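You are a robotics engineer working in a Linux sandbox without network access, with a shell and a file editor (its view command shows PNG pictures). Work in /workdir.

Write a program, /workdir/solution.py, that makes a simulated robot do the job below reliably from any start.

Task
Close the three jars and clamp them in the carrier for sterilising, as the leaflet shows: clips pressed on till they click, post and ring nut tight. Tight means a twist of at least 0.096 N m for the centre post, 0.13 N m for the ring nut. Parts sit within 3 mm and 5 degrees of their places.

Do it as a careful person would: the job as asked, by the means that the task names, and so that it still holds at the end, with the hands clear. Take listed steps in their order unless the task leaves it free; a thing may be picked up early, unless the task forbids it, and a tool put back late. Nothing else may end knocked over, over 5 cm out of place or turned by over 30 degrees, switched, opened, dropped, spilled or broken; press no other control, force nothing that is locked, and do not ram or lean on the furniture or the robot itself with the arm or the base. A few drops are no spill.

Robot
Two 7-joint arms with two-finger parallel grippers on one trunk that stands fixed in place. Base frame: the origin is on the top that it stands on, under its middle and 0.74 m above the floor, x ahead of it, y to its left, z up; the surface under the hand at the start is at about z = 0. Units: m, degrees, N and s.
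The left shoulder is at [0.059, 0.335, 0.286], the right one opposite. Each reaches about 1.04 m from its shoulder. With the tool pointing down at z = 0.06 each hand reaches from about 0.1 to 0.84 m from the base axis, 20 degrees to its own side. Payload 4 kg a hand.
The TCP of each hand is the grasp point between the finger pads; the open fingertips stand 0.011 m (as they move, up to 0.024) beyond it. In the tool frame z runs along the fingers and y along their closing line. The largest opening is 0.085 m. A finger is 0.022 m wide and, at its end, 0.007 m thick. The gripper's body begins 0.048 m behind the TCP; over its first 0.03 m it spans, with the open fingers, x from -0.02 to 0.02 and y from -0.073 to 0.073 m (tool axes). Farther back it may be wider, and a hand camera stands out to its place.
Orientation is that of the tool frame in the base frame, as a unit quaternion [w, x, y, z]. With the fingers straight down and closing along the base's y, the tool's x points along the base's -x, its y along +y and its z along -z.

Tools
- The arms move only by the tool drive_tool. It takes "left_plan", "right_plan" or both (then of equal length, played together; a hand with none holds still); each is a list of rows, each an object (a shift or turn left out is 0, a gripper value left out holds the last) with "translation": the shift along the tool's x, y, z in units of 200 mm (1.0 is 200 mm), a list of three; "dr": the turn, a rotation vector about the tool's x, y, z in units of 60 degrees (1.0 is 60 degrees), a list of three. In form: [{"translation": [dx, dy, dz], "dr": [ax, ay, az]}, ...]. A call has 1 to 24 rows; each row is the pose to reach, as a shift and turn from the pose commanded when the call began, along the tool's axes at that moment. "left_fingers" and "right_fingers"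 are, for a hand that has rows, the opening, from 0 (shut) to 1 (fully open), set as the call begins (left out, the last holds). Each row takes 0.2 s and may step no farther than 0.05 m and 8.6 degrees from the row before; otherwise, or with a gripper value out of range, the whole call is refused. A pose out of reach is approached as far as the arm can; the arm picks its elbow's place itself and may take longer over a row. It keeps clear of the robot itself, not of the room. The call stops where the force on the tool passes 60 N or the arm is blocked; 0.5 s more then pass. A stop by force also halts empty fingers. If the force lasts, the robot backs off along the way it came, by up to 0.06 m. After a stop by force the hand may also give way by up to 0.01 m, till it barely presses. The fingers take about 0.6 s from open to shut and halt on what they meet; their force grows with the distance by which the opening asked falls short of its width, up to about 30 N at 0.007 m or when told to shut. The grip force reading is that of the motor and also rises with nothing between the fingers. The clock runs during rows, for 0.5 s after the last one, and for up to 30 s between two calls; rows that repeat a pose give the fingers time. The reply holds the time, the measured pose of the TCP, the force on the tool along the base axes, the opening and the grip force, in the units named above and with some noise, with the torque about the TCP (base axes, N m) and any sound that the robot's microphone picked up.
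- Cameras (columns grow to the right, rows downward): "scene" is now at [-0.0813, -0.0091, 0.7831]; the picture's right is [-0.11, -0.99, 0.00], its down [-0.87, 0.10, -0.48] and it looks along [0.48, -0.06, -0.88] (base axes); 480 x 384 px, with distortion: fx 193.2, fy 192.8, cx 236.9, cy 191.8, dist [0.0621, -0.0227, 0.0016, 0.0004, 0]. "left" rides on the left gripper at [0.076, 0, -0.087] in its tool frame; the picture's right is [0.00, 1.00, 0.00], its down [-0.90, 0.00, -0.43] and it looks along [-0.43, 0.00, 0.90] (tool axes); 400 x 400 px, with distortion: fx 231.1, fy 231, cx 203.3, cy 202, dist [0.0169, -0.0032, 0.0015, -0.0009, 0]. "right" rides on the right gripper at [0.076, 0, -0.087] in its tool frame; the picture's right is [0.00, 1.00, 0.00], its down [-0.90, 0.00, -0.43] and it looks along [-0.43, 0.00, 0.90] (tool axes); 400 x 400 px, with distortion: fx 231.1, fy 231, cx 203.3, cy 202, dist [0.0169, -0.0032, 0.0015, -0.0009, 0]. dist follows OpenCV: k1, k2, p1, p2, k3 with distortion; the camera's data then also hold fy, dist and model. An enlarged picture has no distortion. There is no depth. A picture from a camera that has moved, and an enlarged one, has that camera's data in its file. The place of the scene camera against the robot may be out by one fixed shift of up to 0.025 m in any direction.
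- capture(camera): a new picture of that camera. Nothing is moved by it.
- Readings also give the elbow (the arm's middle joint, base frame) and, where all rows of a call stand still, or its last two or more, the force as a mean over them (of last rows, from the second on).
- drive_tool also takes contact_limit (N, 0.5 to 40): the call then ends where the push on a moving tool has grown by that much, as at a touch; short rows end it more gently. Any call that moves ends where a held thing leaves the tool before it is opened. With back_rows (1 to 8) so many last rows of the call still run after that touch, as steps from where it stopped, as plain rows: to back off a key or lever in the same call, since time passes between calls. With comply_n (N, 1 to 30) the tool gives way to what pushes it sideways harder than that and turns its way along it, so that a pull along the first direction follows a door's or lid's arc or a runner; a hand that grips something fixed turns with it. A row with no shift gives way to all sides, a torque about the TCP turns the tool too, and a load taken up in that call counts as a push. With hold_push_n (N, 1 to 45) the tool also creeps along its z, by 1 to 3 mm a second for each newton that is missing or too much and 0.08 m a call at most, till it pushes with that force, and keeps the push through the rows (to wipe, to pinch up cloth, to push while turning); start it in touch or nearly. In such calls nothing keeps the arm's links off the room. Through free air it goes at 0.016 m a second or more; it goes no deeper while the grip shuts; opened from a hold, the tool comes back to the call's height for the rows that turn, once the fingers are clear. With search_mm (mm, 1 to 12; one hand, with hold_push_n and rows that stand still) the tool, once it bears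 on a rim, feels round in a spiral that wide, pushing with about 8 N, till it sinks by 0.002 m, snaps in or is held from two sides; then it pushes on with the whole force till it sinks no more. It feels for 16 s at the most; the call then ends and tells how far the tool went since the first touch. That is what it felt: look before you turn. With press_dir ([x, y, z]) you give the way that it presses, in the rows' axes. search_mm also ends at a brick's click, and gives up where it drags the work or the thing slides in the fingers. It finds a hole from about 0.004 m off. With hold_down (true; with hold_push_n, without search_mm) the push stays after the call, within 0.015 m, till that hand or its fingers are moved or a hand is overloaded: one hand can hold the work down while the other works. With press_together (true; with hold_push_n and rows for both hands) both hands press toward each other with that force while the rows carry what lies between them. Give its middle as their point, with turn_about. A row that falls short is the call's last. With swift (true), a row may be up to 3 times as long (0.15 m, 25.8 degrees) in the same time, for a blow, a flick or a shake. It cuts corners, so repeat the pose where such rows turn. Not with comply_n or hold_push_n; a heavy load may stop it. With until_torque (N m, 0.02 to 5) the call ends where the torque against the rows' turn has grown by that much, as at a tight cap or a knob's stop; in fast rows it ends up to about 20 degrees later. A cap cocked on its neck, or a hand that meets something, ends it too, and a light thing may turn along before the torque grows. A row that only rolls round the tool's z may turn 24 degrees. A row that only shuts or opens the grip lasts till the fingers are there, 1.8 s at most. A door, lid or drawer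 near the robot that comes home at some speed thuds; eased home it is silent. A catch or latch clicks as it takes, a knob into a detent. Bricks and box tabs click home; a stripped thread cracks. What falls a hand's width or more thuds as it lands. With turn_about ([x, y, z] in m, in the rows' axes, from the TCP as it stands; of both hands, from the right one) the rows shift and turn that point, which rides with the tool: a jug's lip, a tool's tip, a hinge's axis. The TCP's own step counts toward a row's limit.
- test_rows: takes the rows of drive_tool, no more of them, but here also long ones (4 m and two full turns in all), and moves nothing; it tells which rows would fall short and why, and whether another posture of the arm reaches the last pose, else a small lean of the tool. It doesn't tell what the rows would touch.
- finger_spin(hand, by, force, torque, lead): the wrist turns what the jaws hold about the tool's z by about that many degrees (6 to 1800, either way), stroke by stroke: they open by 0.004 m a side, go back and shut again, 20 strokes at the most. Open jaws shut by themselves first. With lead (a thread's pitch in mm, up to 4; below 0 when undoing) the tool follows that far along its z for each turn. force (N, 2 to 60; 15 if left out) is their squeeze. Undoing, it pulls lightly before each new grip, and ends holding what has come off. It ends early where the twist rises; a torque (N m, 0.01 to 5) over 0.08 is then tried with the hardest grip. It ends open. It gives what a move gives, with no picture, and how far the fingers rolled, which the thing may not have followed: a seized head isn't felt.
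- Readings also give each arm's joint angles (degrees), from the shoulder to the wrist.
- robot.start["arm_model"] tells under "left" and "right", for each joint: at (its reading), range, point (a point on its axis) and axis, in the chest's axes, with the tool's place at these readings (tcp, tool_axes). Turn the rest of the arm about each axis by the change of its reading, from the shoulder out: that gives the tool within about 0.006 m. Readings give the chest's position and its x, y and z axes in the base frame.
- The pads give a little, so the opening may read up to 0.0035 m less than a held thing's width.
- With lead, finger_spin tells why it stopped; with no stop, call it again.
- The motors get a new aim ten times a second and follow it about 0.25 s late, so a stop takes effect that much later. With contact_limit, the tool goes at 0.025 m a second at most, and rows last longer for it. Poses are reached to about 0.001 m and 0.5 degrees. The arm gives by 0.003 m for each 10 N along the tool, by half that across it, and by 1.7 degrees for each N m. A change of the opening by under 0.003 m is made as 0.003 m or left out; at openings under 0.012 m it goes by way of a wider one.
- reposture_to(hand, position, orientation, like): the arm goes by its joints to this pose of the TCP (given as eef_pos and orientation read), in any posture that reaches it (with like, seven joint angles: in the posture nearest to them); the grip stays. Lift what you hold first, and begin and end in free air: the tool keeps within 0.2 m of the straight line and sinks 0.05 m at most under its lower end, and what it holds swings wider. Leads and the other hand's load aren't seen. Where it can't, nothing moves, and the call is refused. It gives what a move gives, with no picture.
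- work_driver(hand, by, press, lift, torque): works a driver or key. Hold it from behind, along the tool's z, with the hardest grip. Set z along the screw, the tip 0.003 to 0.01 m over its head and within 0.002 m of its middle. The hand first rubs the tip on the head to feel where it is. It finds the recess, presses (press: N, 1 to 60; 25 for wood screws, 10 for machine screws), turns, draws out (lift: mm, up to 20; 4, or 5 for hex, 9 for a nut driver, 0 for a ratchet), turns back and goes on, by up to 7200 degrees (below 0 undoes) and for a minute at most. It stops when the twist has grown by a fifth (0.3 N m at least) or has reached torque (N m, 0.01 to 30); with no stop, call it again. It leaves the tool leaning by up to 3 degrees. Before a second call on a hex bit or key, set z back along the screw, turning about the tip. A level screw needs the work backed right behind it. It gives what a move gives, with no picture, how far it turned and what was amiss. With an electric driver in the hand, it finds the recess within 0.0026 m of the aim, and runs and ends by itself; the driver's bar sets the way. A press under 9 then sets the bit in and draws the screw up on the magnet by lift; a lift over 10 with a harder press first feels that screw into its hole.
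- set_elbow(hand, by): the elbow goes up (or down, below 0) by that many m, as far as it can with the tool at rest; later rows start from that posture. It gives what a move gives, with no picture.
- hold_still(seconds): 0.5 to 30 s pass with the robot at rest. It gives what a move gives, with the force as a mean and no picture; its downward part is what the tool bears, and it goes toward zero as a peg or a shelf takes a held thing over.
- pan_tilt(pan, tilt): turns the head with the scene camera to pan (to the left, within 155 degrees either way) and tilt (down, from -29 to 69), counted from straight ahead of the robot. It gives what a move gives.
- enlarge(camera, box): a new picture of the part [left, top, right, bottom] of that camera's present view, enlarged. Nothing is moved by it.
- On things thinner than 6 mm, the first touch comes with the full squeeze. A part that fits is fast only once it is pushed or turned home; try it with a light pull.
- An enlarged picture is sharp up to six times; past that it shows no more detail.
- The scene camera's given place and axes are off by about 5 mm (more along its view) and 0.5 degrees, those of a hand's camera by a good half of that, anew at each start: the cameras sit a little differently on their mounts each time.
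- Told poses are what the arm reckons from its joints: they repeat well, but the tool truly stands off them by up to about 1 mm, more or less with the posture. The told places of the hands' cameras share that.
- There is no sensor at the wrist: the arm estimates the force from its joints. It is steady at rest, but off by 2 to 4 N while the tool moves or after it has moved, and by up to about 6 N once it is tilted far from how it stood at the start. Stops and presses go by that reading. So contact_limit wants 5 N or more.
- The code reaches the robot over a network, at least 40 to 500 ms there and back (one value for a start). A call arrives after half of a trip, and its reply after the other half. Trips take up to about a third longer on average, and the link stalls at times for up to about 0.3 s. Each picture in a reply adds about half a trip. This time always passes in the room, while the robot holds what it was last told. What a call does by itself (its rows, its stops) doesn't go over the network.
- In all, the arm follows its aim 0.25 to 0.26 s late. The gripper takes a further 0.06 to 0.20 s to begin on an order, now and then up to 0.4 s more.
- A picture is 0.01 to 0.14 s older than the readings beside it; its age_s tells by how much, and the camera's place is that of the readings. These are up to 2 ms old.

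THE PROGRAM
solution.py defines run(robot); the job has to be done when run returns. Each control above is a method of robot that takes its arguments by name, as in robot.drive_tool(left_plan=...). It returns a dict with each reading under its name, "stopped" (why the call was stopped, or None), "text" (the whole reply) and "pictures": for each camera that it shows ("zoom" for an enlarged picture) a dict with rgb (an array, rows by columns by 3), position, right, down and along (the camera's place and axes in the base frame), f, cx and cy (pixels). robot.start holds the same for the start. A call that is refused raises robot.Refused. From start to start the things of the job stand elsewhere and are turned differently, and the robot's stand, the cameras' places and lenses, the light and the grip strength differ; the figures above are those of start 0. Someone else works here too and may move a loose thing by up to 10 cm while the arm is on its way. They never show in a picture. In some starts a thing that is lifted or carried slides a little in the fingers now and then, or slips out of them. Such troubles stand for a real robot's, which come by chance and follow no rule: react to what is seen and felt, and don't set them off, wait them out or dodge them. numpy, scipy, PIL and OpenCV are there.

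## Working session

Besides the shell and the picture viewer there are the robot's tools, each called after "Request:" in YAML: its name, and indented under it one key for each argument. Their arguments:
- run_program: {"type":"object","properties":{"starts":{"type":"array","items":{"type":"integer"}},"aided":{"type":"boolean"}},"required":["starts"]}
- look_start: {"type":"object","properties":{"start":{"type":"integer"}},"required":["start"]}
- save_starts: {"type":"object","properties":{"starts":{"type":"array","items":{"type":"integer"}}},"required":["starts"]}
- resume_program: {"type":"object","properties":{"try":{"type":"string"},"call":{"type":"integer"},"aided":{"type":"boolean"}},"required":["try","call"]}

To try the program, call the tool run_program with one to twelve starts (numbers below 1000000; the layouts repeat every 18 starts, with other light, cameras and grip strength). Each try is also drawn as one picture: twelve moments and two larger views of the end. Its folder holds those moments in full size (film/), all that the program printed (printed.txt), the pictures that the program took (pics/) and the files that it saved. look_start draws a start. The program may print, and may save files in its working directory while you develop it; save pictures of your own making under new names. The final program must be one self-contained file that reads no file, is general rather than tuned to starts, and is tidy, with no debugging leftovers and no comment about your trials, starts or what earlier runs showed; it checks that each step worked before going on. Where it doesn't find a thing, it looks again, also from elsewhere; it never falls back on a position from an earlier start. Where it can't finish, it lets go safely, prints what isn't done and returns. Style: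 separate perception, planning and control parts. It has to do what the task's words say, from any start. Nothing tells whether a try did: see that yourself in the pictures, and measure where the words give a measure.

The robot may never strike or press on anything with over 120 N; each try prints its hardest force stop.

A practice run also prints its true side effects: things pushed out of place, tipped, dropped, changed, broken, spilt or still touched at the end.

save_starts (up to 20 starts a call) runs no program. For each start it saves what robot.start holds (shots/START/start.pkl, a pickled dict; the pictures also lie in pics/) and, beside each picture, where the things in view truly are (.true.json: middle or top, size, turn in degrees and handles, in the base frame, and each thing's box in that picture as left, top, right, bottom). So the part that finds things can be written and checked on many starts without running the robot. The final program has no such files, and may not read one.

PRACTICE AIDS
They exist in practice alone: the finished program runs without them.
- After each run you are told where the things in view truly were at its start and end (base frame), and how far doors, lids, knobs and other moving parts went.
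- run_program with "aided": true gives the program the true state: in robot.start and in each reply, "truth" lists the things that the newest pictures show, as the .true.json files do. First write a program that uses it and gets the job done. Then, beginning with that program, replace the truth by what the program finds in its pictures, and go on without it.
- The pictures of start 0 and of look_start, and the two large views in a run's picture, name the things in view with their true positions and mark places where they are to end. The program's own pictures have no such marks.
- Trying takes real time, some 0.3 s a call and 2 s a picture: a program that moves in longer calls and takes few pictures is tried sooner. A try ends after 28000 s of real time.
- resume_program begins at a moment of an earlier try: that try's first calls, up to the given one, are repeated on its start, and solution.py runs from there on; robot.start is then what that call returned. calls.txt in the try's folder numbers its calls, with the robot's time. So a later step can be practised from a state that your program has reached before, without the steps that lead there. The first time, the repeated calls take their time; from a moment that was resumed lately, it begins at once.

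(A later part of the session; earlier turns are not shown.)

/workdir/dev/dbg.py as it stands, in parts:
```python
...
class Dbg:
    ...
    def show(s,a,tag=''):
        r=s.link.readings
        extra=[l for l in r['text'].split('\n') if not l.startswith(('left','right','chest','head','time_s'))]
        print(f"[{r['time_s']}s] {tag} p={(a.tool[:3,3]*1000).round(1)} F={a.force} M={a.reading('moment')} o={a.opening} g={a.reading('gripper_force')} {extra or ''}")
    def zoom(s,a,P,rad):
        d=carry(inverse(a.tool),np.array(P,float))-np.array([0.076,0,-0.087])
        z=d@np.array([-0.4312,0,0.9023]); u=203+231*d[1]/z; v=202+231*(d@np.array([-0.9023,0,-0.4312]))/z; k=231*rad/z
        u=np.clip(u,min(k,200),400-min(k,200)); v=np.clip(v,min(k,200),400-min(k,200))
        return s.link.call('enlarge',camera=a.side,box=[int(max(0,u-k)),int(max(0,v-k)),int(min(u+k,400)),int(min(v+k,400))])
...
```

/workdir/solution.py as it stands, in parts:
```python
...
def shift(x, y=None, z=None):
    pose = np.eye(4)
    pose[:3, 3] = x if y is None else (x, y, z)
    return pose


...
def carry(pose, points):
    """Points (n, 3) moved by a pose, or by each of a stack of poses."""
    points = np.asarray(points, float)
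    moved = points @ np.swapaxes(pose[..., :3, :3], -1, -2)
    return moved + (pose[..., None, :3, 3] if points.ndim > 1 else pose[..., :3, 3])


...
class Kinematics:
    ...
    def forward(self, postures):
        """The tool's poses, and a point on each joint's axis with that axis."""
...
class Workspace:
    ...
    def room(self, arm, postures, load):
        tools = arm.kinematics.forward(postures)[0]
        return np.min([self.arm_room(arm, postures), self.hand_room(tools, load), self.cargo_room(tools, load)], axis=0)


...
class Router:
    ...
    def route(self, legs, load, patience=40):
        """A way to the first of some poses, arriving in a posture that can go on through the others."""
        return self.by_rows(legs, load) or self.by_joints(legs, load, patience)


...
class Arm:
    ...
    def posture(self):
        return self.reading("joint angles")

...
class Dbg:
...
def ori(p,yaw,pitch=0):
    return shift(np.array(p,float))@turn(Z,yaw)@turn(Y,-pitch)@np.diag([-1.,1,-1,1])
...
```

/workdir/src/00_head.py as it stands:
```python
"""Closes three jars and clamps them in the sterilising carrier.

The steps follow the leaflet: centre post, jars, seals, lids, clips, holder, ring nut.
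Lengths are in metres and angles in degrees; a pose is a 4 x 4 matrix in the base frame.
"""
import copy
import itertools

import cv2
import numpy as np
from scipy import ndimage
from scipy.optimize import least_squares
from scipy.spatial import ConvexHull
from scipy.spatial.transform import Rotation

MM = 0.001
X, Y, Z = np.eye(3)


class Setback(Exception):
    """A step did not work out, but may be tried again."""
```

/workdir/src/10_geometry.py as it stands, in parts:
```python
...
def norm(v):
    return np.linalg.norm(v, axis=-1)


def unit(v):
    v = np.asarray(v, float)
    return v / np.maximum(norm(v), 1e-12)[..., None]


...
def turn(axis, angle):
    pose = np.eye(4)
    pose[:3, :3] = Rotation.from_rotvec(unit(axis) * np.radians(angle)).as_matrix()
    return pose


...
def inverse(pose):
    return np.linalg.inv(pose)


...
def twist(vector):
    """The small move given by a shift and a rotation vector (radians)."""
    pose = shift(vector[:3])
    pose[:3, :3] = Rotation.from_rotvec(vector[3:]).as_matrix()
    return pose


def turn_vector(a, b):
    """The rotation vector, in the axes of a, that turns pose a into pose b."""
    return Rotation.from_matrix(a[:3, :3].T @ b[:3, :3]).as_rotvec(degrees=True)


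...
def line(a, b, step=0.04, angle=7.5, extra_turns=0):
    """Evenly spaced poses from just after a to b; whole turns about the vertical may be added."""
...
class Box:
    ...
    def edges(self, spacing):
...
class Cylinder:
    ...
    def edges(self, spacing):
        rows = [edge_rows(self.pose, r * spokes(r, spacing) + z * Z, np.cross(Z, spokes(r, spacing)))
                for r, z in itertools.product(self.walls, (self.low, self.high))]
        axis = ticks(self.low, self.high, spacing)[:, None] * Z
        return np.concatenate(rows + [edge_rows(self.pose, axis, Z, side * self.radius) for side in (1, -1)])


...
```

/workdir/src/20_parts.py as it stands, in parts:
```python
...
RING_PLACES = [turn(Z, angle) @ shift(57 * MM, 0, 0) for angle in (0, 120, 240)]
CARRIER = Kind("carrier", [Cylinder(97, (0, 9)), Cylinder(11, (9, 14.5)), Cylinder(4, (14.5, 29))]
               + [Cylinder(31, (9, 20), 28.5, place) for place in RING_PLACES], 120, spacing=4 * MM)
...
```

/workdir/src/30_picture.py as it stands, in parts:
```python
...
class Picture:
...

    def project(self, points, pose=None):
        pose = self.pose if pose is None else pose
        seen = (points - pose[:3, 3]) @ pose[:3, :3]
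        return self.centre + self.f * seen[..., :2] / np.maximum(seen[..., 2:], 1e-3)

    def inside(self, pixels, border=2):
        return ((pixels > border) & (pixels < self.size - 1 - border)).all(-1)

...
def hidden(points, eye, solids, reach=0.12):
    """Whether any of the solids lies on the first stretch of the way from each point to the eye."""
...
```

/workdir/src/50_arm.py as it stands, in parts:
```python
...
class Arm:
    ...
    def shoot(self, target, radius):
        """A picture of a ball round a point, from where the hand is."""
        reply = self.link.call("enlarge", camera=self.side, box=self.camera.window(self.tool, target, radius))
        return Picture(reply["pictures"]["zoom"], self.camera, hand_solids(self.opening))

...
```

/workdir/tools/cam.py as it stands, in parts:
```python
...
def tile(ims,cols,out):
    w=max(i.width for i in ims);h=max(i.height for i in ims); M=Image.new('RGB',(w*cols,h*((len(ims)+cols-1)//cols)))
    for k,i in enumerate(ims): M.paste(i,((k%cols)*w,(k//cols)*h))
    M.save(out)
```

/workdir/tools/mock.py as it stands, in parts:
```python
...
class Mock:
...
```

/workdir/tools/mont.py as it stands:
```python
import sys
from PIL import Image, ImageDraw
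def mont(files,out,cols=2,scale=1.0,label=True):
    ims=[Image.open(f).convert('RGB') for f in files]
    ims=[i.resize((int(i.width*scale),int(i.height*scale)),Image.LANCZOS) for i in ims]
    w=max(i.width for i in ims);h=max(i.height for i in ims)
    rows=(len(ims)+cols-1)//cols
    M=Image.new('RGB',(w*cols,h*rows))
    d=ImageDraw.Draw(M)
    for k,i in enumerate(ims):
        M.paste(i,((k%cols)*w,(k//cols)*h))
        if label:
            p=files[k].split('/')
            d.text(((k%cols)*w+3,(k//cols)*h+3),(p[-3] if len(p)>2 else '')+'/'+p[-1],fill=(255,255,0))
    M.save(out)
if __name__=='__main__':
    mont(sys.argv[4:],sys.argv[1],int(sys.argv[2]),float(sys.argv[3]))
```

View /workdir/v/a.png

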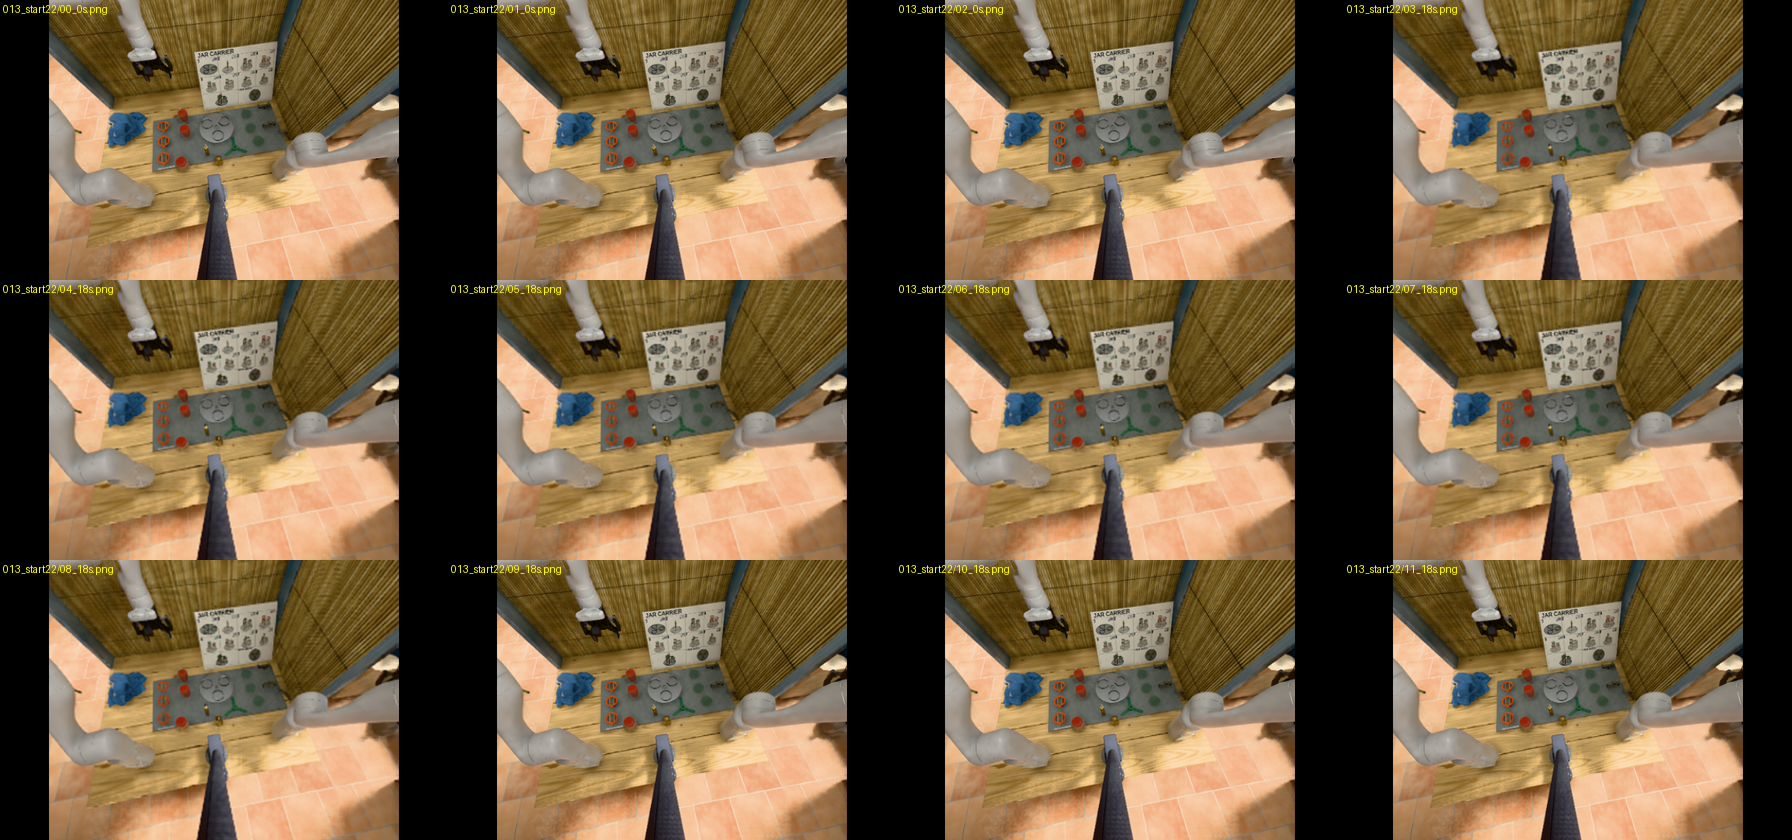

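Request:
save_starts:
  starts: [22,36,37,38,39,40,41,42,43,44,45,46,47,48,49,50,51,52,53,57]

```text
shots/22: start.pkl, pics/000_scene.true.json, pics/000_right.true.json, pics/000_left.true.json
shots/36: start.pkl, pics/000_scene.true.json, pics/000_right.true.json, pics/000_left.true.json
shots/37: start.pkl, pics/000_scene.true.json, pics/000_right.true.json, pics/000_left.true.json
shots/38: start.pkl, pics/000_scene.true.json, pics/000_right.true.json, pics/000_left.true.json
shots/39: start.pkl, pics/000_scene.true.json, pics/000_right.true.json, pics/000_left.true.json
shots/40: start.pkl, pics/000_scene.true.json, pics/000_right.true.json, pics/000_left.true.json
shots/41: start.pkl, pics/000_scene.true.json, pics/000_right.true.json, pics/000_left.true.json
shots/42: start.pkl, pics/000_scene.true.json, pics/000_right.true.json, pics/000_left.true.json
shots/43: start.pkl, pics/000_scene.true.json, pics/000_right.true.json, pics/000_left.true.json
shots/44: start.pkl, pics/000_scene.true.json, pics/000_right.true.json, pics/000_left.true.json
shots/45: start.pkl, pics/000_scene.true.json, pics/000_right.true.json, pics/000_left.true.json
shots/46: start.pkl, pics/000_scene.true.json, pics/000_right.true.json, pics/000_left.true.json
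shots/47: start.pkl, pics/000_scene.true.json, pics/000_right.true.json, pics/000_left.true.json
shots/48: start.pkl, pics/000_scene.true.json, pics/000_right.true.json, pics/000_left.true.json
shots/49: start.pkl, pics/000_scene.true.json, pics/000_right.true.json, pics/000_left.true.json
shots/50: start.pkl, pics/000_scene.true.json, pics/000_right.true.json, pics/000_left.true.json
shots/51: start.pkl, pics/000_scene.true.json, pics/000_right.true.json, pics/000_left.true.json
shots/52: start.pkl, pics/000_scene.true.json, pics/000_right.true.json, pics/000_left.true.json
shots/53: start.pkl, pics/000_scene.true.json, pics/000_right.true.json, pics/000_left.true.json
shots/57: start.pkl, pics/000_scene.true.json, pics/000_right.true.json, pics/000_left.true.json
```

```bash
cd /workdir && python3 - <<'E'
import pickle,os
for s in [22]+list(range(36,54))+[57]:
    d=pickle.load(open(f'/workdir/shots/{s}/start.pkl','rb'))
    print(s,s%18,[round(v,2) for v in d['left_eef_pos']],[round(v,2) for v in d['right_eef_pos']],[round(v,2) for v in d['right_elbow']],[round(v) for v in d['right_joint angles']])
E
```

```text
22 4 [0.52, 0.17, 0.25] [0.29, -0.59, 0.23] [-0.02, -0.61, 0.59] [-104, 45, -96, 110, 46, 81, 175]
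36 0 [0.49, 0.23, 0.26] [0.41, -0.21, 0.31] [0.14, -0.35, 0.7] [-10, 12, -36, 94, 7, 76, 153]
37 1 [0.45, 0.11, 0.25] [0.4, -0.22, 0.33] [0.13, -0.36, 0.7] [-16, 10, -40, 94, 7, 78, 155]
38 2 [0.42, 0.18, 0.35] [0.42, -0.2, 0.3] [0.15, -0.35, 0.7] [-6, 13, -32, 95, 7, 74, 152]
39 3 [0.45, 0.08, 0.3] [0.46, -0.39, 0.27] [0.19, -0.27, 0.68] [29, 19, 51, 98, -16, 71, -154]
40 4 [0.43, 0.16, 0.35] [0.41, -0.21, 0.29] [0.14, -0.35, 0.7] [-8, 12, -32, 98, 6, 72, 155]
41 5 [0.43, 0.16, 0.35] [0.49, -0.23, 0.26] [0.22, -0.35, 0.68] [-4, 22, -24, 90, 10, 70, 159]
42 6 [0.44, 0.15, 0.34] [0.42, -0.19, 0.33] [0.15, -0.34, 0.7] [-4, 13, -31, 90, 7, 80, 152]
43 7 [0.44, 0.13, 0.28] [0.4, -0.22, 0.32] [0.13, -0.35, 0.7] [-8, 10, -30, 95, 5, 76, 157]
44 8 [0.44, 0.13, 0.34] [0.42, -0.19, 0.28] [0.17, -0.35, 0.69] [-6, 16, -35, 97, 10, 70, 148]
45 9 [0.45, 0.11, 0.3] [0.42, -0.18, 0.32] [0.17, -0.35, 0.69] [-8, 16, -41, 89, 11, 79, 146]
46 10 [0.42, 0.19, 0.27] [0.4, -0.22, 0.29] [0.13, -0.35, 0.7] [-10, 11, -33, 101, 6, 70, 156]
47 11 [0.44, 0.15, 0.3] [0.41, -0.22, 0.35] [0.13, -0.37, 0.7] [-22, 12, -49, 90, 9, 83, 152]
48 12 [0.44, 0.14, 0.35] [0.4, -0.23, 0.33] [0.12, -0.36, 0.7] [-20, 10, -43, 94, 7, 79, 156]
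49 13 [0.45, 0.11, 0.26] [0.41, -0.2, 0.34] [0.14, -0.34, 0.7] [-5, 11, -30, 89, 5, 82, 155]
50 14 [0.45, 0.09, 0.29] [0.53, -0.33, 0.25] [0.27, -0.17, 0.61] [40, 38, 70, 87, -36, 81, -148]
51 15 [0.37, 0.09, 0.34] [0.42, -0.2, 0.28] [0.16, -0.35, 0.69] [-5, 14, -32, 98, 8, 69, 151]
52 16 [0.36, 0.09, 0.34] [0.41, -0.21, 0.3] [0.14, -0.35, 0.7] [-7, 12, -32, 96, 6, 74, 154]
53 17 [0.42, 0.18, 0.32] [0.42, -0.2, 0.33] [0.15, -0.35, 0.7] [-9, 13, -37, 90, 8, 79, 151]
57 3 [0.54, 0.07, 0.33] [0.31, -0.72, 0.23] [0.02, -0.62, 0.59] [-96, 45, -74, 88, 44, 80, -160]
```

```bash
cd /workdir && cat > /tmp/t.py <<'E'
import sys,time; sys.path.insert(0,'/workdir/tools')
import mock,numpy as np,pickle
G={}; exec(open('/workdir/solution.py').read(),G); globals().update(G)
m=mock.Mock(22,G); board=shift(0.315,-0.055,0); b=Dbg(m,board); R=b.R
print(R.posture,b.space.room(R,R.posture[None],R.load))
T,P,_=R.kinematics.forward(R.posture[None]); print(P[0].round(3),T[0,:3,3])
t=time.time(); r=R.router.route([ori(carry(board,[0.03,-0.25,0.36]),180)],R.load,600); print(time.time()-t)
for how,w in r or []:
    if how=='joints':
        T,P,_=R.kinematics.forward(w[None]); print(w.round(),T[0,:3,3].round(2),P[0,3].round(2),P[0,5].round(2))
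    else: print(len(w))
E
python3 /tmp/t.py; python3 tools/mont.py v/a.png 2 1.3 shots/22/pics/000_right.png shots/57/pics/000_right.png
```

```text
[-104.1   45.4  -96.3  109.9   46.1   80.6  175.3] [-0.0473]
[[ 0.06  -0.33   0.158]
 [ 0.055 -0.329  0.286]
 [ 0.012 -0.472  0.434]
 [-0.024 -0.613  0.586]
 [ 0.181 -0.593  0.556]
 [ 0.286 -0.584  0.538]
 [ 0.285 -0.585  0.371]] [ 0.2851 -0.5853  0.2289]
8.485976934432983
[-145.   -9.   11.  135.  113.  106.   63.] [-0.23 -0.15  0.65] [ 0.11 -0.29  0.7 ] [-0.12 -0.41  0.52]
[-105.  -55.   -0.  131.   82.   88.   69.] [-0.23 -0.23  0.56] [0.14 0.01 0.53] [ 0.07 -0.29  0.6 ]
[-109.  -96.  -91.  106.  -11.   86.   39.] [ 0.29 -0.38  0.21] [0.18 0.07 0.23] [ 0.44 -0.11  0.23]
[-108.  -34.  -75.   99.  -19.   84.   34.] [ 0.37 -0.35  0.33] [ 0.12 -0.1   0.63] [ 0.38 -0.27  0.63]
[-96. -24. -68.  99. -22.  91.  30.] [ 0.34 -0.3   0.36] [ 0.07 -0.15  0.67] [ 0.34 -0.31  0.67]
1
```

View /workdir/runs/013_start22/film.png

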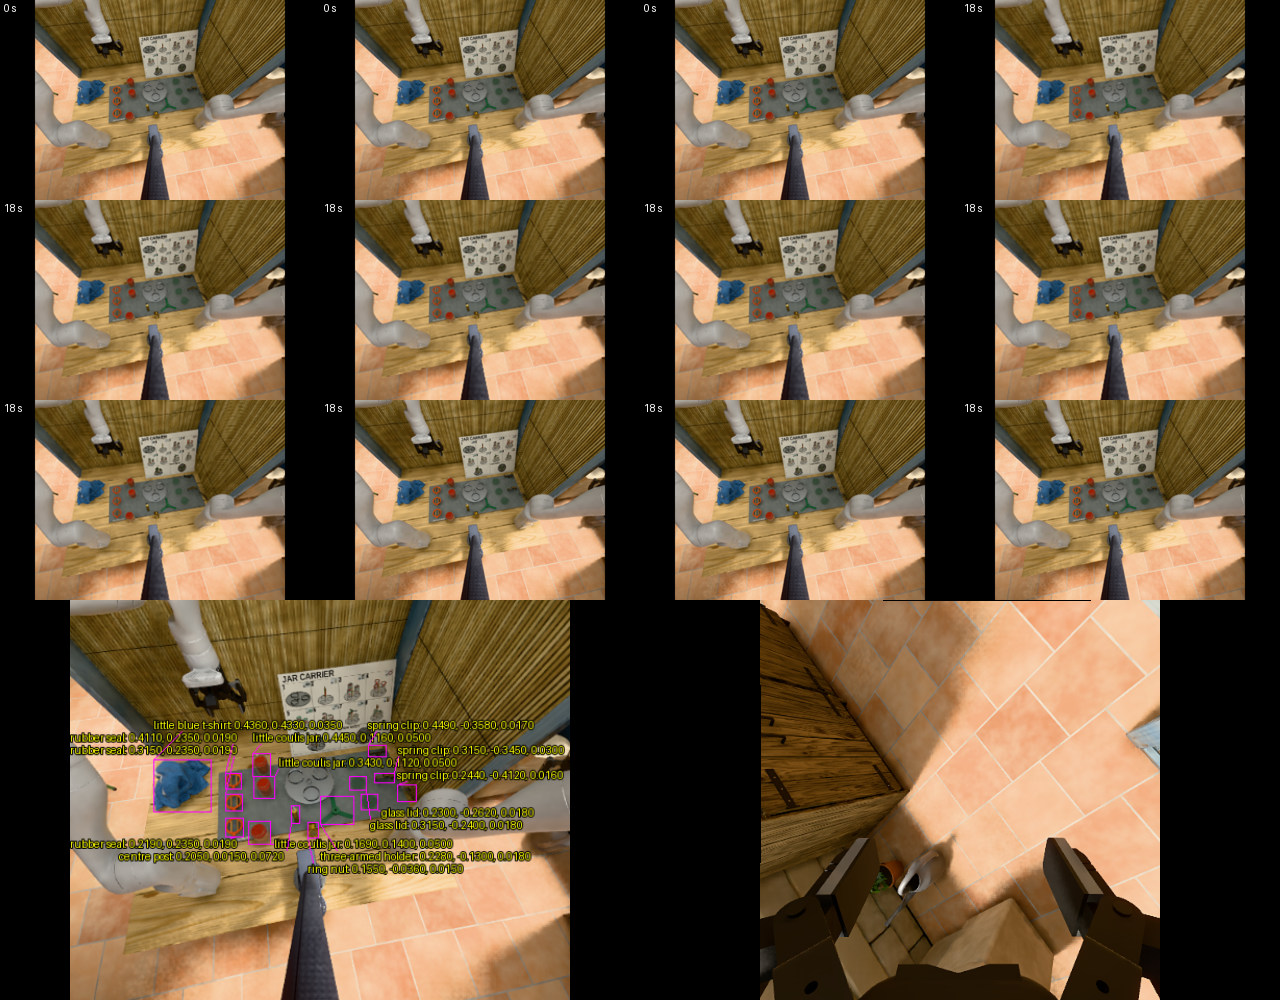

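```bash
cd /workdir && cat runs/013_start24/printed.txt | cut -c1-200; cat > tools/data.py <<'E'
"""Loads the pictures of a look-only run as Picture objects."""
import json,glob,re,sys,numpy as np
from PIL import Image
def source(upto='99'):
    G={}
    for f in sorted(glob.glob('/workdir/src/*.py')):
        if f.split('/')[-1][:2]<=upto: exec(compile(open(f).read(),f,'exec'),G)
    return G
def read(f):
    d=json.load(open(f.replace('.png','.json'))); d['rgb']=np.array(Image.open(f).convert('RGB')); return d
def load(G,run):
    J=json.load(open(run+'/log.json')); files=sorted(glob.glob(run+'/pics/*zoom.png'))
    assert len(files)==len(J['log']),(run,len(files),len(J['log']))
    cams={s:G['Camera'](s,read(f'{run}/pics/000_{s}.png')) for s in('left','right','scene')}
    for s in('left','right'): cams[s].mount=np.array(J['mounts'][s])
    for f,e in zip(files,J['log']):
        e['file']=f; e['pic']=G['Picture'](read(f),cams[e['side']],G['hand_solids'](e['opening']) if 'opening' in e else ())
    J['cams']=cams; J['board']=np.array(J['board'])
    return J
RUNS=sorted(r for r in glob.glob('/workdir/runs/01[34]_start*') if glob.glob(r+'/log.json'))
E
python3 - <<'E'
import sys; sys.path.insert(0,'/workdir/tools')
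from data import *; from mont import mont
G=source(); J=load(G,'/workdir/runs/013_start24')
mont([e['file'] for e in J['log'] if e['tag'] in('tile','carrier')],'/workdir/v/a.png',5,0.85,False)
E
```

```text
parked 11.5
left survey 55.3
left done 157.9
right survey 199.9
FAIL clip [ 0.224  -0.3626  0.0154] the right arm did not take the planned posture
right done 358.1
```

View /workdir/v/a.png

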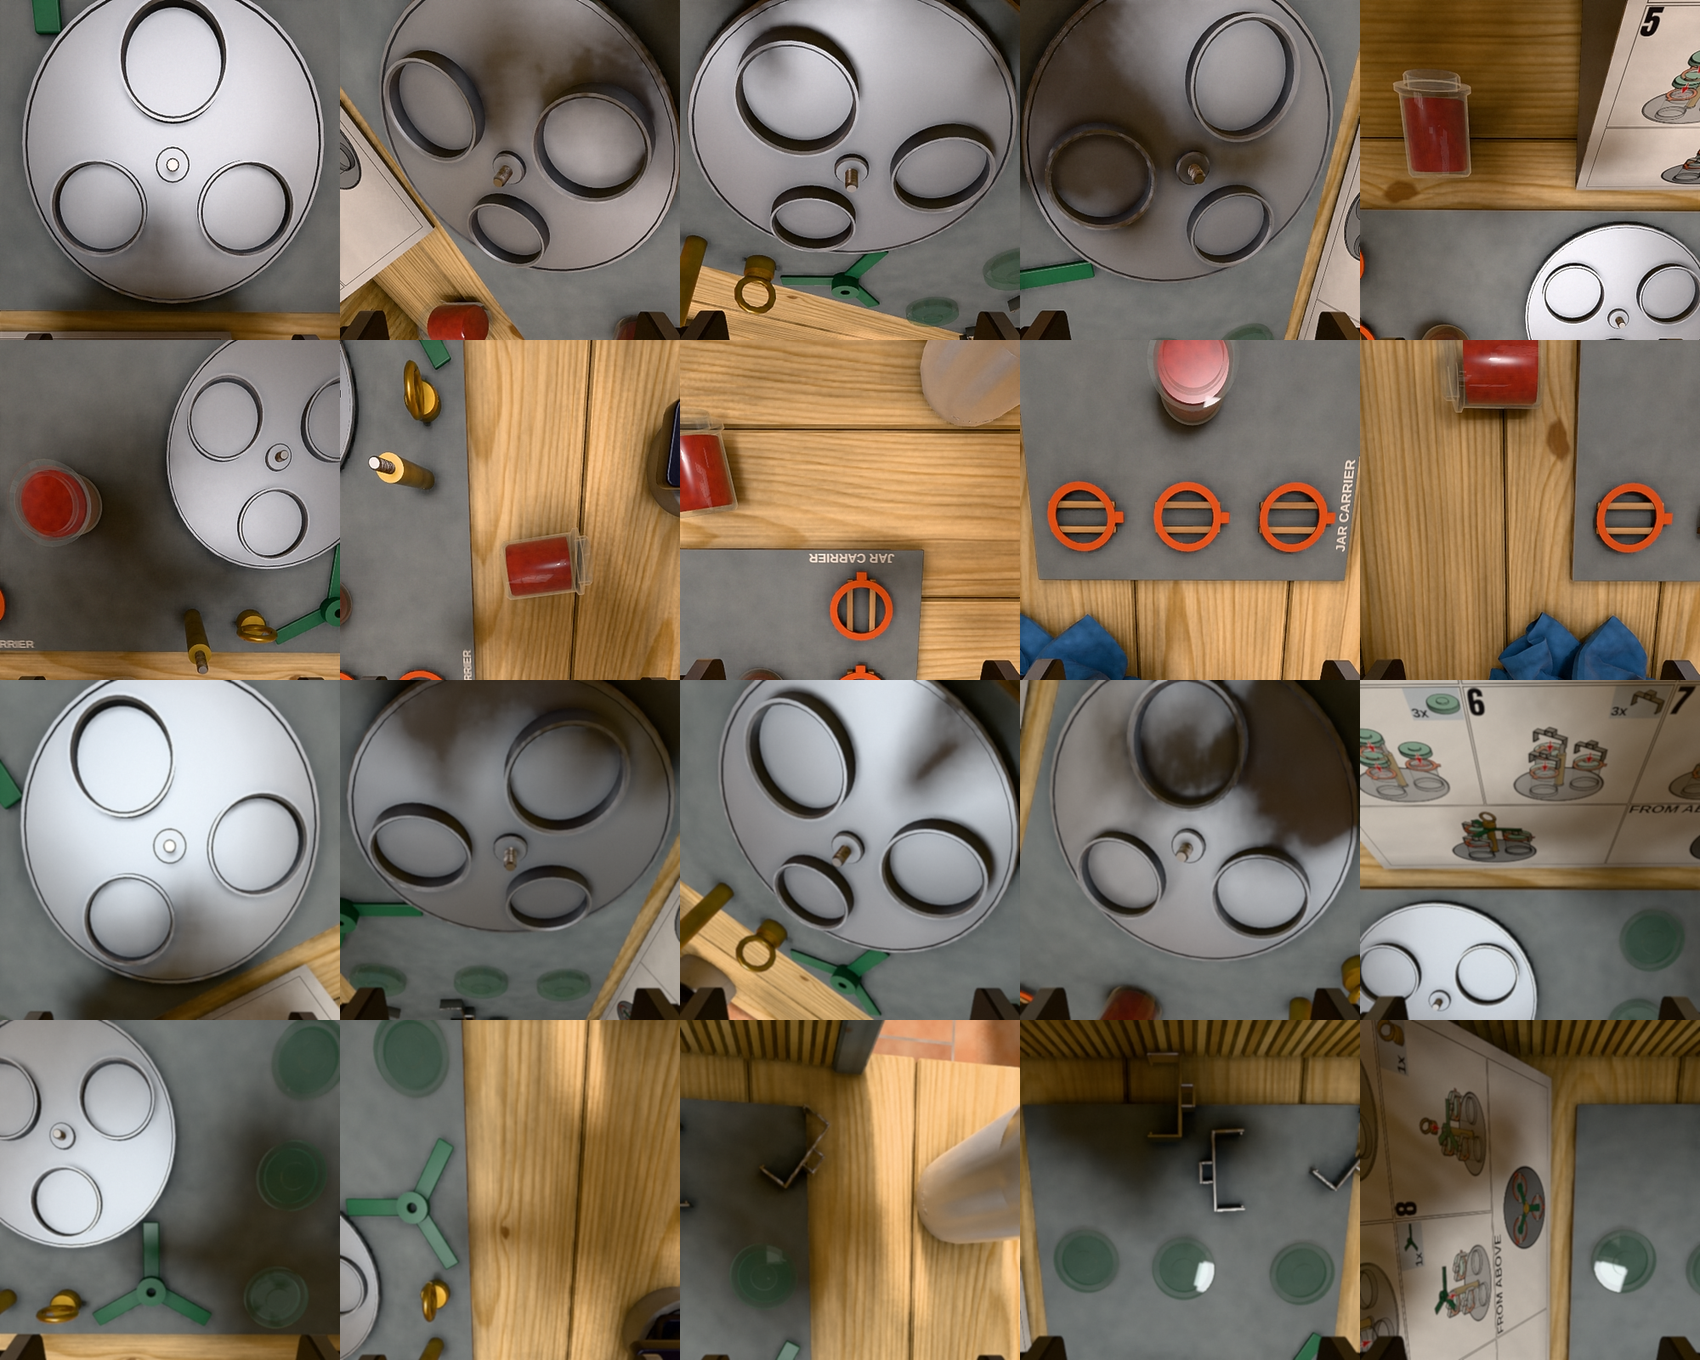

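```bash
cd /workdir && python3 - <<'E'
s=open('/workdir/src/30_picture.py').read()
s=s.replace('''    def project(self, points''','''    @functools.cached_property
    def tones(self):
        """Brightness, red over green and yellow over blue, all as logarithms."""
        return np.log(self.rgb + 12) @ np.float32([[1 / 3, 1, 0.5], [1 / 3, -1, 0.5], [1 / 3, 0, -1]])

    @functools.cached_property
    def slopes(self):
        """The structure tensor (xx, xy, yy) of the tones, in units of the picture's grain."""
        smooth = cv2.GaussianBlur(self.tones, (0, 0), 0.9)
        across, down = (cv2.Sobel(smooth, -1, *order, scale=1 / 8) for order in ((1, 0), (0, 1)))
        grain = np.maximum(np.percentile(np.hypot(across, down), 35, axis=(0, 1)), 0.002).astype(np.float32)
        across, down = across / grain, down / grain
        return np.dstack([(a * b).sum(-1) for a, b in ((across, across), (across, down), (down, down))])

    def contrast(self, pixels, normals):
        """The strength of edges at pixels (n, m, 2) that run square to normals (n, 2)."""
        xx, xy, yy = np.moveaxis(cv2.remap(self.slopes, pixels.astype(np.float32), None, cv2.INTER_CUBIC), -1, 0)
        nx, ny = normals.T[..., None]
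        across = nx * nx * xx + 2 * nx * ny * xy + ny * ny * yy
        return np.sqrt(np.maximum(across - 1.5 * (xx + yy - across), 0))

    def project(self, points''')
open('/workdir/src/30_picture.py','w').write(s)
s=open('/workdir/src/00_head.py').read()
s=s.replace('import copy\n','import copy\nimport functools\n')
open('/workdir/src/00_head.py','w').write(s)
E
cat > src/32_fit.py <<'E'
# ======================================================================================
# Perception: fitting a part's edges to pictures
# ======================================================================================

CLEAR_EDGE = 5.0
ARM_ERROR = 0.6 * MM


def outline(edges, pose, eye):
    """The points and tangents of a part's edges as an eye sees them."""
    points, tangents = carry(pose, edges[:, :3]), edges[:, 3:6] @ pose[:3, :3].T
    return points + edges[:, 6:] * unit(np.cross(tangents, points - eye)), tangents


def visible_edges(kind, pose, picture, blockers=()):
    eye = picture.pose[:3, 3]
    points, tangents = outline(kind.edges, pose, eye)
    keep = picture.inside(picture.project(points)) & (norm(np.cross(tangents, unit(points - eye))) > 0.25)
    for solids, place, reach in ((kind.opaque, pose, 2 * kind.radius), (picture.hand, picture.tool, 0.25),
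                                 (blockers, np.eye(4), 0.2)):
        local = inverse(place)
        keep[keep] = ~hidden(carry(local, points[keep]), carry(local, eye), solids, reach)
    return kind.edges[keep]


class Trace:
    """A part's visible edges in one picture, matched to the edges that the picture shows."""

    def __init__(self, kind, pose, picture, blockers=()):
        self.picture, self.edges = picture, visible_edges(kind, pose, picture, blockers)
        self.offset = np.zeros(2)

    def project(self, pose):
        """Sets the edges' places and normals in the picture, and its pixels per metre there."""
        self.camera = self.picture.pose @ shift(*self.offset, 0)
        self.points, tangents = outline(self.edges, pose, self.camera[:3, 3])
        self.pixels = self.picture.project(self.points, self.camera)
        along = unit(self.picture.project(self.points + MM * tangents, self.camera) - self.pixels)
        self.normals = np.c_[-along[:, 1], along[:, 0]]
        self.seen = (self.points - self.camera[:3, 3]) @ self.camera[:3, :3]
        self.scale = self.picture.f / np.maximum(self.seen[:, 2], 0.02)

    def match(self, pose, reach):
        """For each edge point the distance to the likeliest edge in the picture, and its weight."""
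        self.project(pose)
        spread = max(reach * np.median(self.scale), 0.9)
        steps = np.arange(-int(2 * spread) - 2, int(2 * spread) + 3)
        strength = self.picture.contrast(self.pixels[:, None] + steps[:, None] * self.normals[:, None], self.normals)
        before, here, after = strength[:, :-2], strength[:, 1:-1], strength[:, 2:]
        places = steps[1:-1] + np.clip((after - before) / np.maximum(4 * here - 2 * before - 2 * after, 1e-6), -0.5, 0.5)
        weights = ((here > before) & (here >= after)) * here ** 2 / (here ** 2 + CLEAR_EDGE ** 2)
        weights = weights * np.exp(-0.5 * (places / spread) ** 2)
        best = np.arange(len(weights)), (weights * here ** 0.25).argmax(1)
        return places[best] / self.scale, weights[best]

    def levers(self, centre):
        """How the edges move along their normals as the part moves, and as the camera does."""
        ray = self.seen[:, :2] / self.seen[:, 2:]
        push = np.c_[self.normals, -(self.normals * ray).sum(1)]
        world = push @ self.camera[:3, :3].T
        return np.c_[world, np.cross(self.points - centre, world)], -np.c_[push, np.cross(self.seen, push)]


def leeway(shifts, turns, axes=np.eye(4)):
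    """The weights that tie a fit to its first guess, from the expected errors (mm, degrees) along some axes."""
    spread = np.r_[np.broadcast_to(shifts, 3) * MM, np.radians(np.broadcast_to(turns, 3))]
    return np.kron(np.eye(2), axes[:3, :3].T) / spread[:, None]


FREE = leeway(10, 15)
STANDING = leeway((10, 10, 0.3), (0.2, 0.2, 15))


class Fit:
    """The pose of a part that agrees best with some pictures. score is the share of its edges that show."""

    REACHES = (3 * MM, 1.5 * MM, 0.8 * MM, 0.4 * MM)

    def __init__(self, kind, guess, pictures, ties=FREE, reaches=REACHES, blockers=(), calibrate=False):
        self.kind, self.guess, self.pose, self.ties = kind, guess, guess, ties
        self.calibrate, self.traces = calibrate, []
        offsets = {}
        for reach in reaches:
            self.traces = [Trace(kind, self.pose, picture, blockers) for picture in pictures]
            self.traces = [trace for trace in self.traces if len(trace.edges) > 5]
            for trace in self.traces:
                trace.offset = offsets.setdefault(trace.picture, trace.offset)
            for _ in range(3):
                self.improve(reach)
        weights = np.concatenate([trace.match(self.pose, 0.4 * MM)[1] for trace in self.traces] + [np.zeros(1)])
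        self.score, self.support = weights.mean(), len(weights)

    def improve(self, reach):
        """One least-squares step for the pose, a small offset of each picture and perhaps the camera's error."""
        centre, count = carry(self.pose, self.kind.middle), 12 + 2 * len(self.traces)
        gone = np.r_[centre - carry(self.guess, self.kind.middle),
                     Rotation.from_matrix(self.pose[:3, :3] @ self.guess[:3, :3].T).as_rotvec()]
        rows, wanted = [np.c_[self.ties, np.zeros((6, count - 6))]], [-self.ties @ gone]
        mounting = leeway(2, 0.3) if self.calibrate else leeway(1e-4, 1e-4)
        error = self.traces[0].picture.camera.error if self.calibrate and self.traces else np.eye(4)
        rows.append(np.c_[np.zeros((6, 6)), mounting, np.zeros((6, count - 12))])
        wanted.append(-mounting @ np.r_[error[:3, 3], np.radians(turn_vector(np.eye(4), error))])
        for index, trace in enumerate(self.traces):
            misses, weights = trace.match(self.pose, reach)
            weights = np.sqrt(weights) / (0.7 * reach + 0.3 * MM)
            part, camera = trace.levers(centre)
            own = np.eye(count)[12 + 2 * index:14 + 2 * index]
            rows += [(np.c_[part, camera, np.zeros((len(part), count - 12))] + camera[:, :2] @ own) * weights[:, None],
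                     own / ARM_ERROR]
            wanted += [misses * weights, -trace.offset / ARM_ERROR]
        rows, wanted = np.concatenate(rows), np.concatenate(wanted)
        step = np.linalg.solve(rows.T @ rows, rows.T @ wanted)
        self.pose = shift(centre) @ twist(step[:6]) @ shift(-centre) @ self.pose
        for trace, change in zip(self.traces, step[12:].reshape(-1, 2)):
            trace.offset += change
        if self.calibrate and self.traces:
            self.traces[0].picture.camera.error = error @ twist(step[6:12])


E
cat > tools/viz.py <<'E'
import numpy as np,cv2
from PIL import Image
def overlay(G,fit,k=2,gamma=1.3,pictures=None):
    ims=[]
    for t in fit.traces:
        miss,w=t.match(fit.pose,0.0004)
        im=(255*(t.picture.rgb/255)**(1/gamma)).astype(np.uint8); im=cv2.resize(im,None,fx=k,fy=k,interpolation=cv2.INTER_CUBIC)
        for p,ww in zip(t.pixels,w):
            cv2.circle(im,tuple(int(round(v*16)) for v in (p+0.5)*k-0.5),int(16*1.2),(0,255,255) if ww>0.35 else (255,0,255),-1,cv2.LINE_AA,4)
        ims.append(Image.fromarray(im))
    return ims
def rz(G,traces_poses,rr,zr,res=0.1):
    """mean strength of circular edges about the part's z axis, over views: rows z (top down), columns r"""
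    rs=np.arange(*rr,res)*1e-3; zs=np.arange(zr[1],zr[0],-res)*1e-3; acc=np.zeros((len(zs),len(rs))); n=0
    for t,pose in traces_poses:
        cam=t.picture.pose@G['shift'](*t.offset,0)
        for a in np.radians(np.arange(0,360,6)):
            o=np.array([np.cos(a),np.sin(a),0]); P=rs[None,:,None]*o+zs[:,None,None]*np.array([0,0,1.])
            W=P@pose[:3,:3].T+pose[:3,3]; px=t.picture.project(W,cam); m=W[len(zs)//2,len(rs)//2]
            al=G['unit'](t.picture.project(m+1e-3*pose[:3,:3]@np.array([-o[1],o[0],0]),cam)-t.picture.project(m,cam))
            s=t.picture.contrast(px,np.tile([-al[1],al[0]],(len(zs),1))); acc+=s/(s+10); n+=1
    acc/=n; acc=(acc-acc.min())/(acc.max()-acc.min())
    im=Image.fromarray((255*acc).astype(np.uint8)).convert('RGB')
    from PIL import ImageDraw; d=ImageDraw.Draw(im,'RGBA')
    for r in range(int(np.ceil(rr[0]/5)*5),int(rr[1]),5): x=(r-rr[0])/res; d.line([(x,0),(x,im.height)],fill=(0,255,255,50)); d.text((x+1,0),str(r),fill=(255,255,0))
    for z in range(int(np.ceil(zr[0]/5)*5),int(zr[1]),5): y=(zr[1]-z)/res; d.line([(0,y),(im.width,y)],fill=(0,255,255,50)); d.text((0,y),str(z),fill=(255,255,0))
    from scipy import ndimage
    pk=np.argwhere((acc==ndimage.maximum_filter(acc,int(1.2/res)))&(acc>0.35))
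    return im,[(round(rs[j]*1e3,1).item(),round(zs[i]*1e3,1).item(),round(acc[i,j],2).item()) for i,j in sorted(pk,key=lambda p:-acc[tuple(p)])[:14]]
E
cat > /tmp/t.py <<'E'
import sys,time; sys.path.insert(0,'/workdir/tools')
from data import *; from viz import *; from cam import tile
G=source(); globals().update(G); np.set_printoptions(precision=2,suppress=True,linewidth=200)
tp=[]
for run in RUNS:
    J=load(G,run); g=J['board']@shift(0.04,0,0.01)@turn(Z,180)
    for side in('left','right'):
        pics=[e['pic'] for e in J['log'] if e['tag']=='carrier' and e['side']==side]
        t=time.time(); f=Fit(CARRIER,g,pics,STANDING,(0.004,0.003,0.002,0.001,0.0006,0.0004),calibrate=True); E=J['cams'][side].error
        print(run[-2:],side,'%.2f'%f.score,(f.pose-g)[:3,3]*1000,turn_vector(g,f.pose),'eye',E[:3,3]*1000,turn_vector(np.eye(4),E),'off',np.array([norm(t.offset) for t in f.traces])*1000,'%.1fs'%(time.time()-t))
        tp+=[(t,f.pose) for t in f.traces]
tile(overlay(G,f,1.5)[:3],3,'/workdir/v/a.png')
a,p=rz(G,tp[::3],(0,16),(4,34),0.08); print(p)
b,p=rz(G,[(t,P@R) for t,P in tp[::5] for R in RING_PLACES],(22,36),(4,25),0.06); print(p)
c,p=rz(G,tp[::3],(88,102),(-4,14),0.06); print(p)
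tile([a,b,c],3,'/workdir/v/b.png')
E
python3 /tmp/t.py
```

```text
18 left 0.57 [-0.61 -0.06  0.09] [-0.14 -0.14  0.26] eye [-1.6  -0.08 -0.83] [-0.23  0.59 -0.01] off [0.64 0.63 0.54 0.36] 0.7s
18 right 0.58 [ 0.36 -0.15  0.18] [ 0.07  0.14 -0.25] eye [-3.45  1.9  -5.58] [-0.71 -0.08  0.02] off [0.63 0.64 0.62 0.37] 0.7s
19 left 0.55 [0.77 0.95 0.13] [-0.03  0.23  0.21] eye [ 1.13 -0.41 -1.88] [-0.49 -0.08  0.08] off [0.68 0.12 0.68 0.04] 0.6s
19 right 0.57 [ 1.23 -0.02 -0.09] [0.34 0.36 0.49] eye [-1.17  2.11 -0.09] [-0.16  0.49 -0.33] off [0.4  0.24 0.54 0.13] 0.4s
20 left 0.56 [-0.99  0.98  0.05] [-0.17 -0.03  0.29] eye [-4.53 -0.25 -2.32] [-0.34  0.58 -0.1 ] off [0.84 0.67 1.15 0.38] 0.6s
20 right 0.56 [0.53 1.28 0.24] [0.03 0.19 0.08] eye [ 0.82  1.52 -1.76] [-0.5  -0.11 -0.18] off [0.71 0.13 0.56 0.3 ] 0.6s
21 left 0.56 [ 0.66 -0.29 -0.15] [ 0.12 -0.17  0.2 ] eye [-0.12  3.03  3.59] [-0.36  0.47 -0.33] off [0.29 0.16 0.06 0.13] 0.6s
21 right 0.61 [-0.76 -0.17  0.1 ] [0.05 0.12 0.21] eye [ 0.39  0.12 -7.46] [-0.21  0.18 -0.18] off [0.43 0.07 0.07 0.51] 0.6s
23 left 0.59 [-0.7  -0.55 -0.13] [-0.18  0.13  0.04] eye [ 1.5   2.24 -4.75] [-0.02  0.08 -0.46] off [0.7  1.13 0.61 1.17] 0.6s
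23 right 0.57 [-1.37  0.61  0.24] [ 0.01 -0.03  0.06] eye [ 0.91 -1.19 -3.66] [-0.37  0.15  0.13] off [0.62 0.31 0.32 0.51] 0.6s
24 left 0.60 [-0.04 -0.12 -0.17] [ 0.25  0.05 -0.11] eye [-2.63  2.48 -3.3 ] [-0.18  0.31  0.13] off [0.33 0.16 0.48 0.16] 0.6s
24 right 0.55 [-0.14 -0.85  0.08] [0.15 0.15 0.39] eye [-0.56  1.85 -4.77] [-0.41 -0.07 -0.32] off [0.96 0.37 0.56 0.59] 0.4s
25 left 0.55 [ 0.66 -0.36  0.31] [0.1  0.04 0.17] eye [ 2.44 -1.85 -8.12] [-0.48 -0.29 -0.07] off [0.38 0.45 0.46 0.12] 0.7s
25 right 0.55 [-0.21 -0.54  0.15] [0.14 0.15 0.1 ] eye [ 1.4  -1.63 -7.67] [-0.33  0.11 -0.1 ] off [0.6  0.04 0.25 0.43] 0.5s
26 left 0.58 [0.41 0.47 0.23] [-0.13 -0.04  0.1 ] eye [-0.23 -0.42 -3.98] [-0.45  0.07 -0.02] off [0.33 0.55 0.16 0.58] 1.2s
26 right 0.57 [ 1.22  0.07 -0.3 ] [-0.04 -0.01  0.09] eye [-3.68 -1.27  3.95] [-0.15  0.16  0.28] off [1.1  0.61 0.82 1.03] 0.5s
[(2.8, 29.8, 1.0), (4.2, 28.3, 0.9), (11.3, 14.9, 0.89), (11.6, 12.1, 0.88), (4.4, 16.6, 0.85), (9.8, 15.5, 0.84), (10.1, 13.7, 0.84), (3.4, 15.5, 0.79), (10.1, 8.6, 0.75), (4.3, 22.9, 0.64), (4.2, 21.4, 0.64), (3.3, 21.0, 0.63), (3.3, 24.5, 0.58), (4.8, 6.1, 0.58)]
[(30.2, 17.9, 1.0), (29.0, 18.8, 0.97), (28.2, 11.4, 0.93), (30.8, 7.5, 0.91), (29.1, 9.3, 0.89), (30.3, 21.5, 0.83), (33.0, 14.0, 0.66)]
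[(96.3, 12.0, 1.0), (95.6, 9.9, 0.99), (97.6, 7.7, 0.94), (98.4, 10.0, 0.91), (99.5, 9.3, 0.88), (100.7, 0.0, 0.62)]
```

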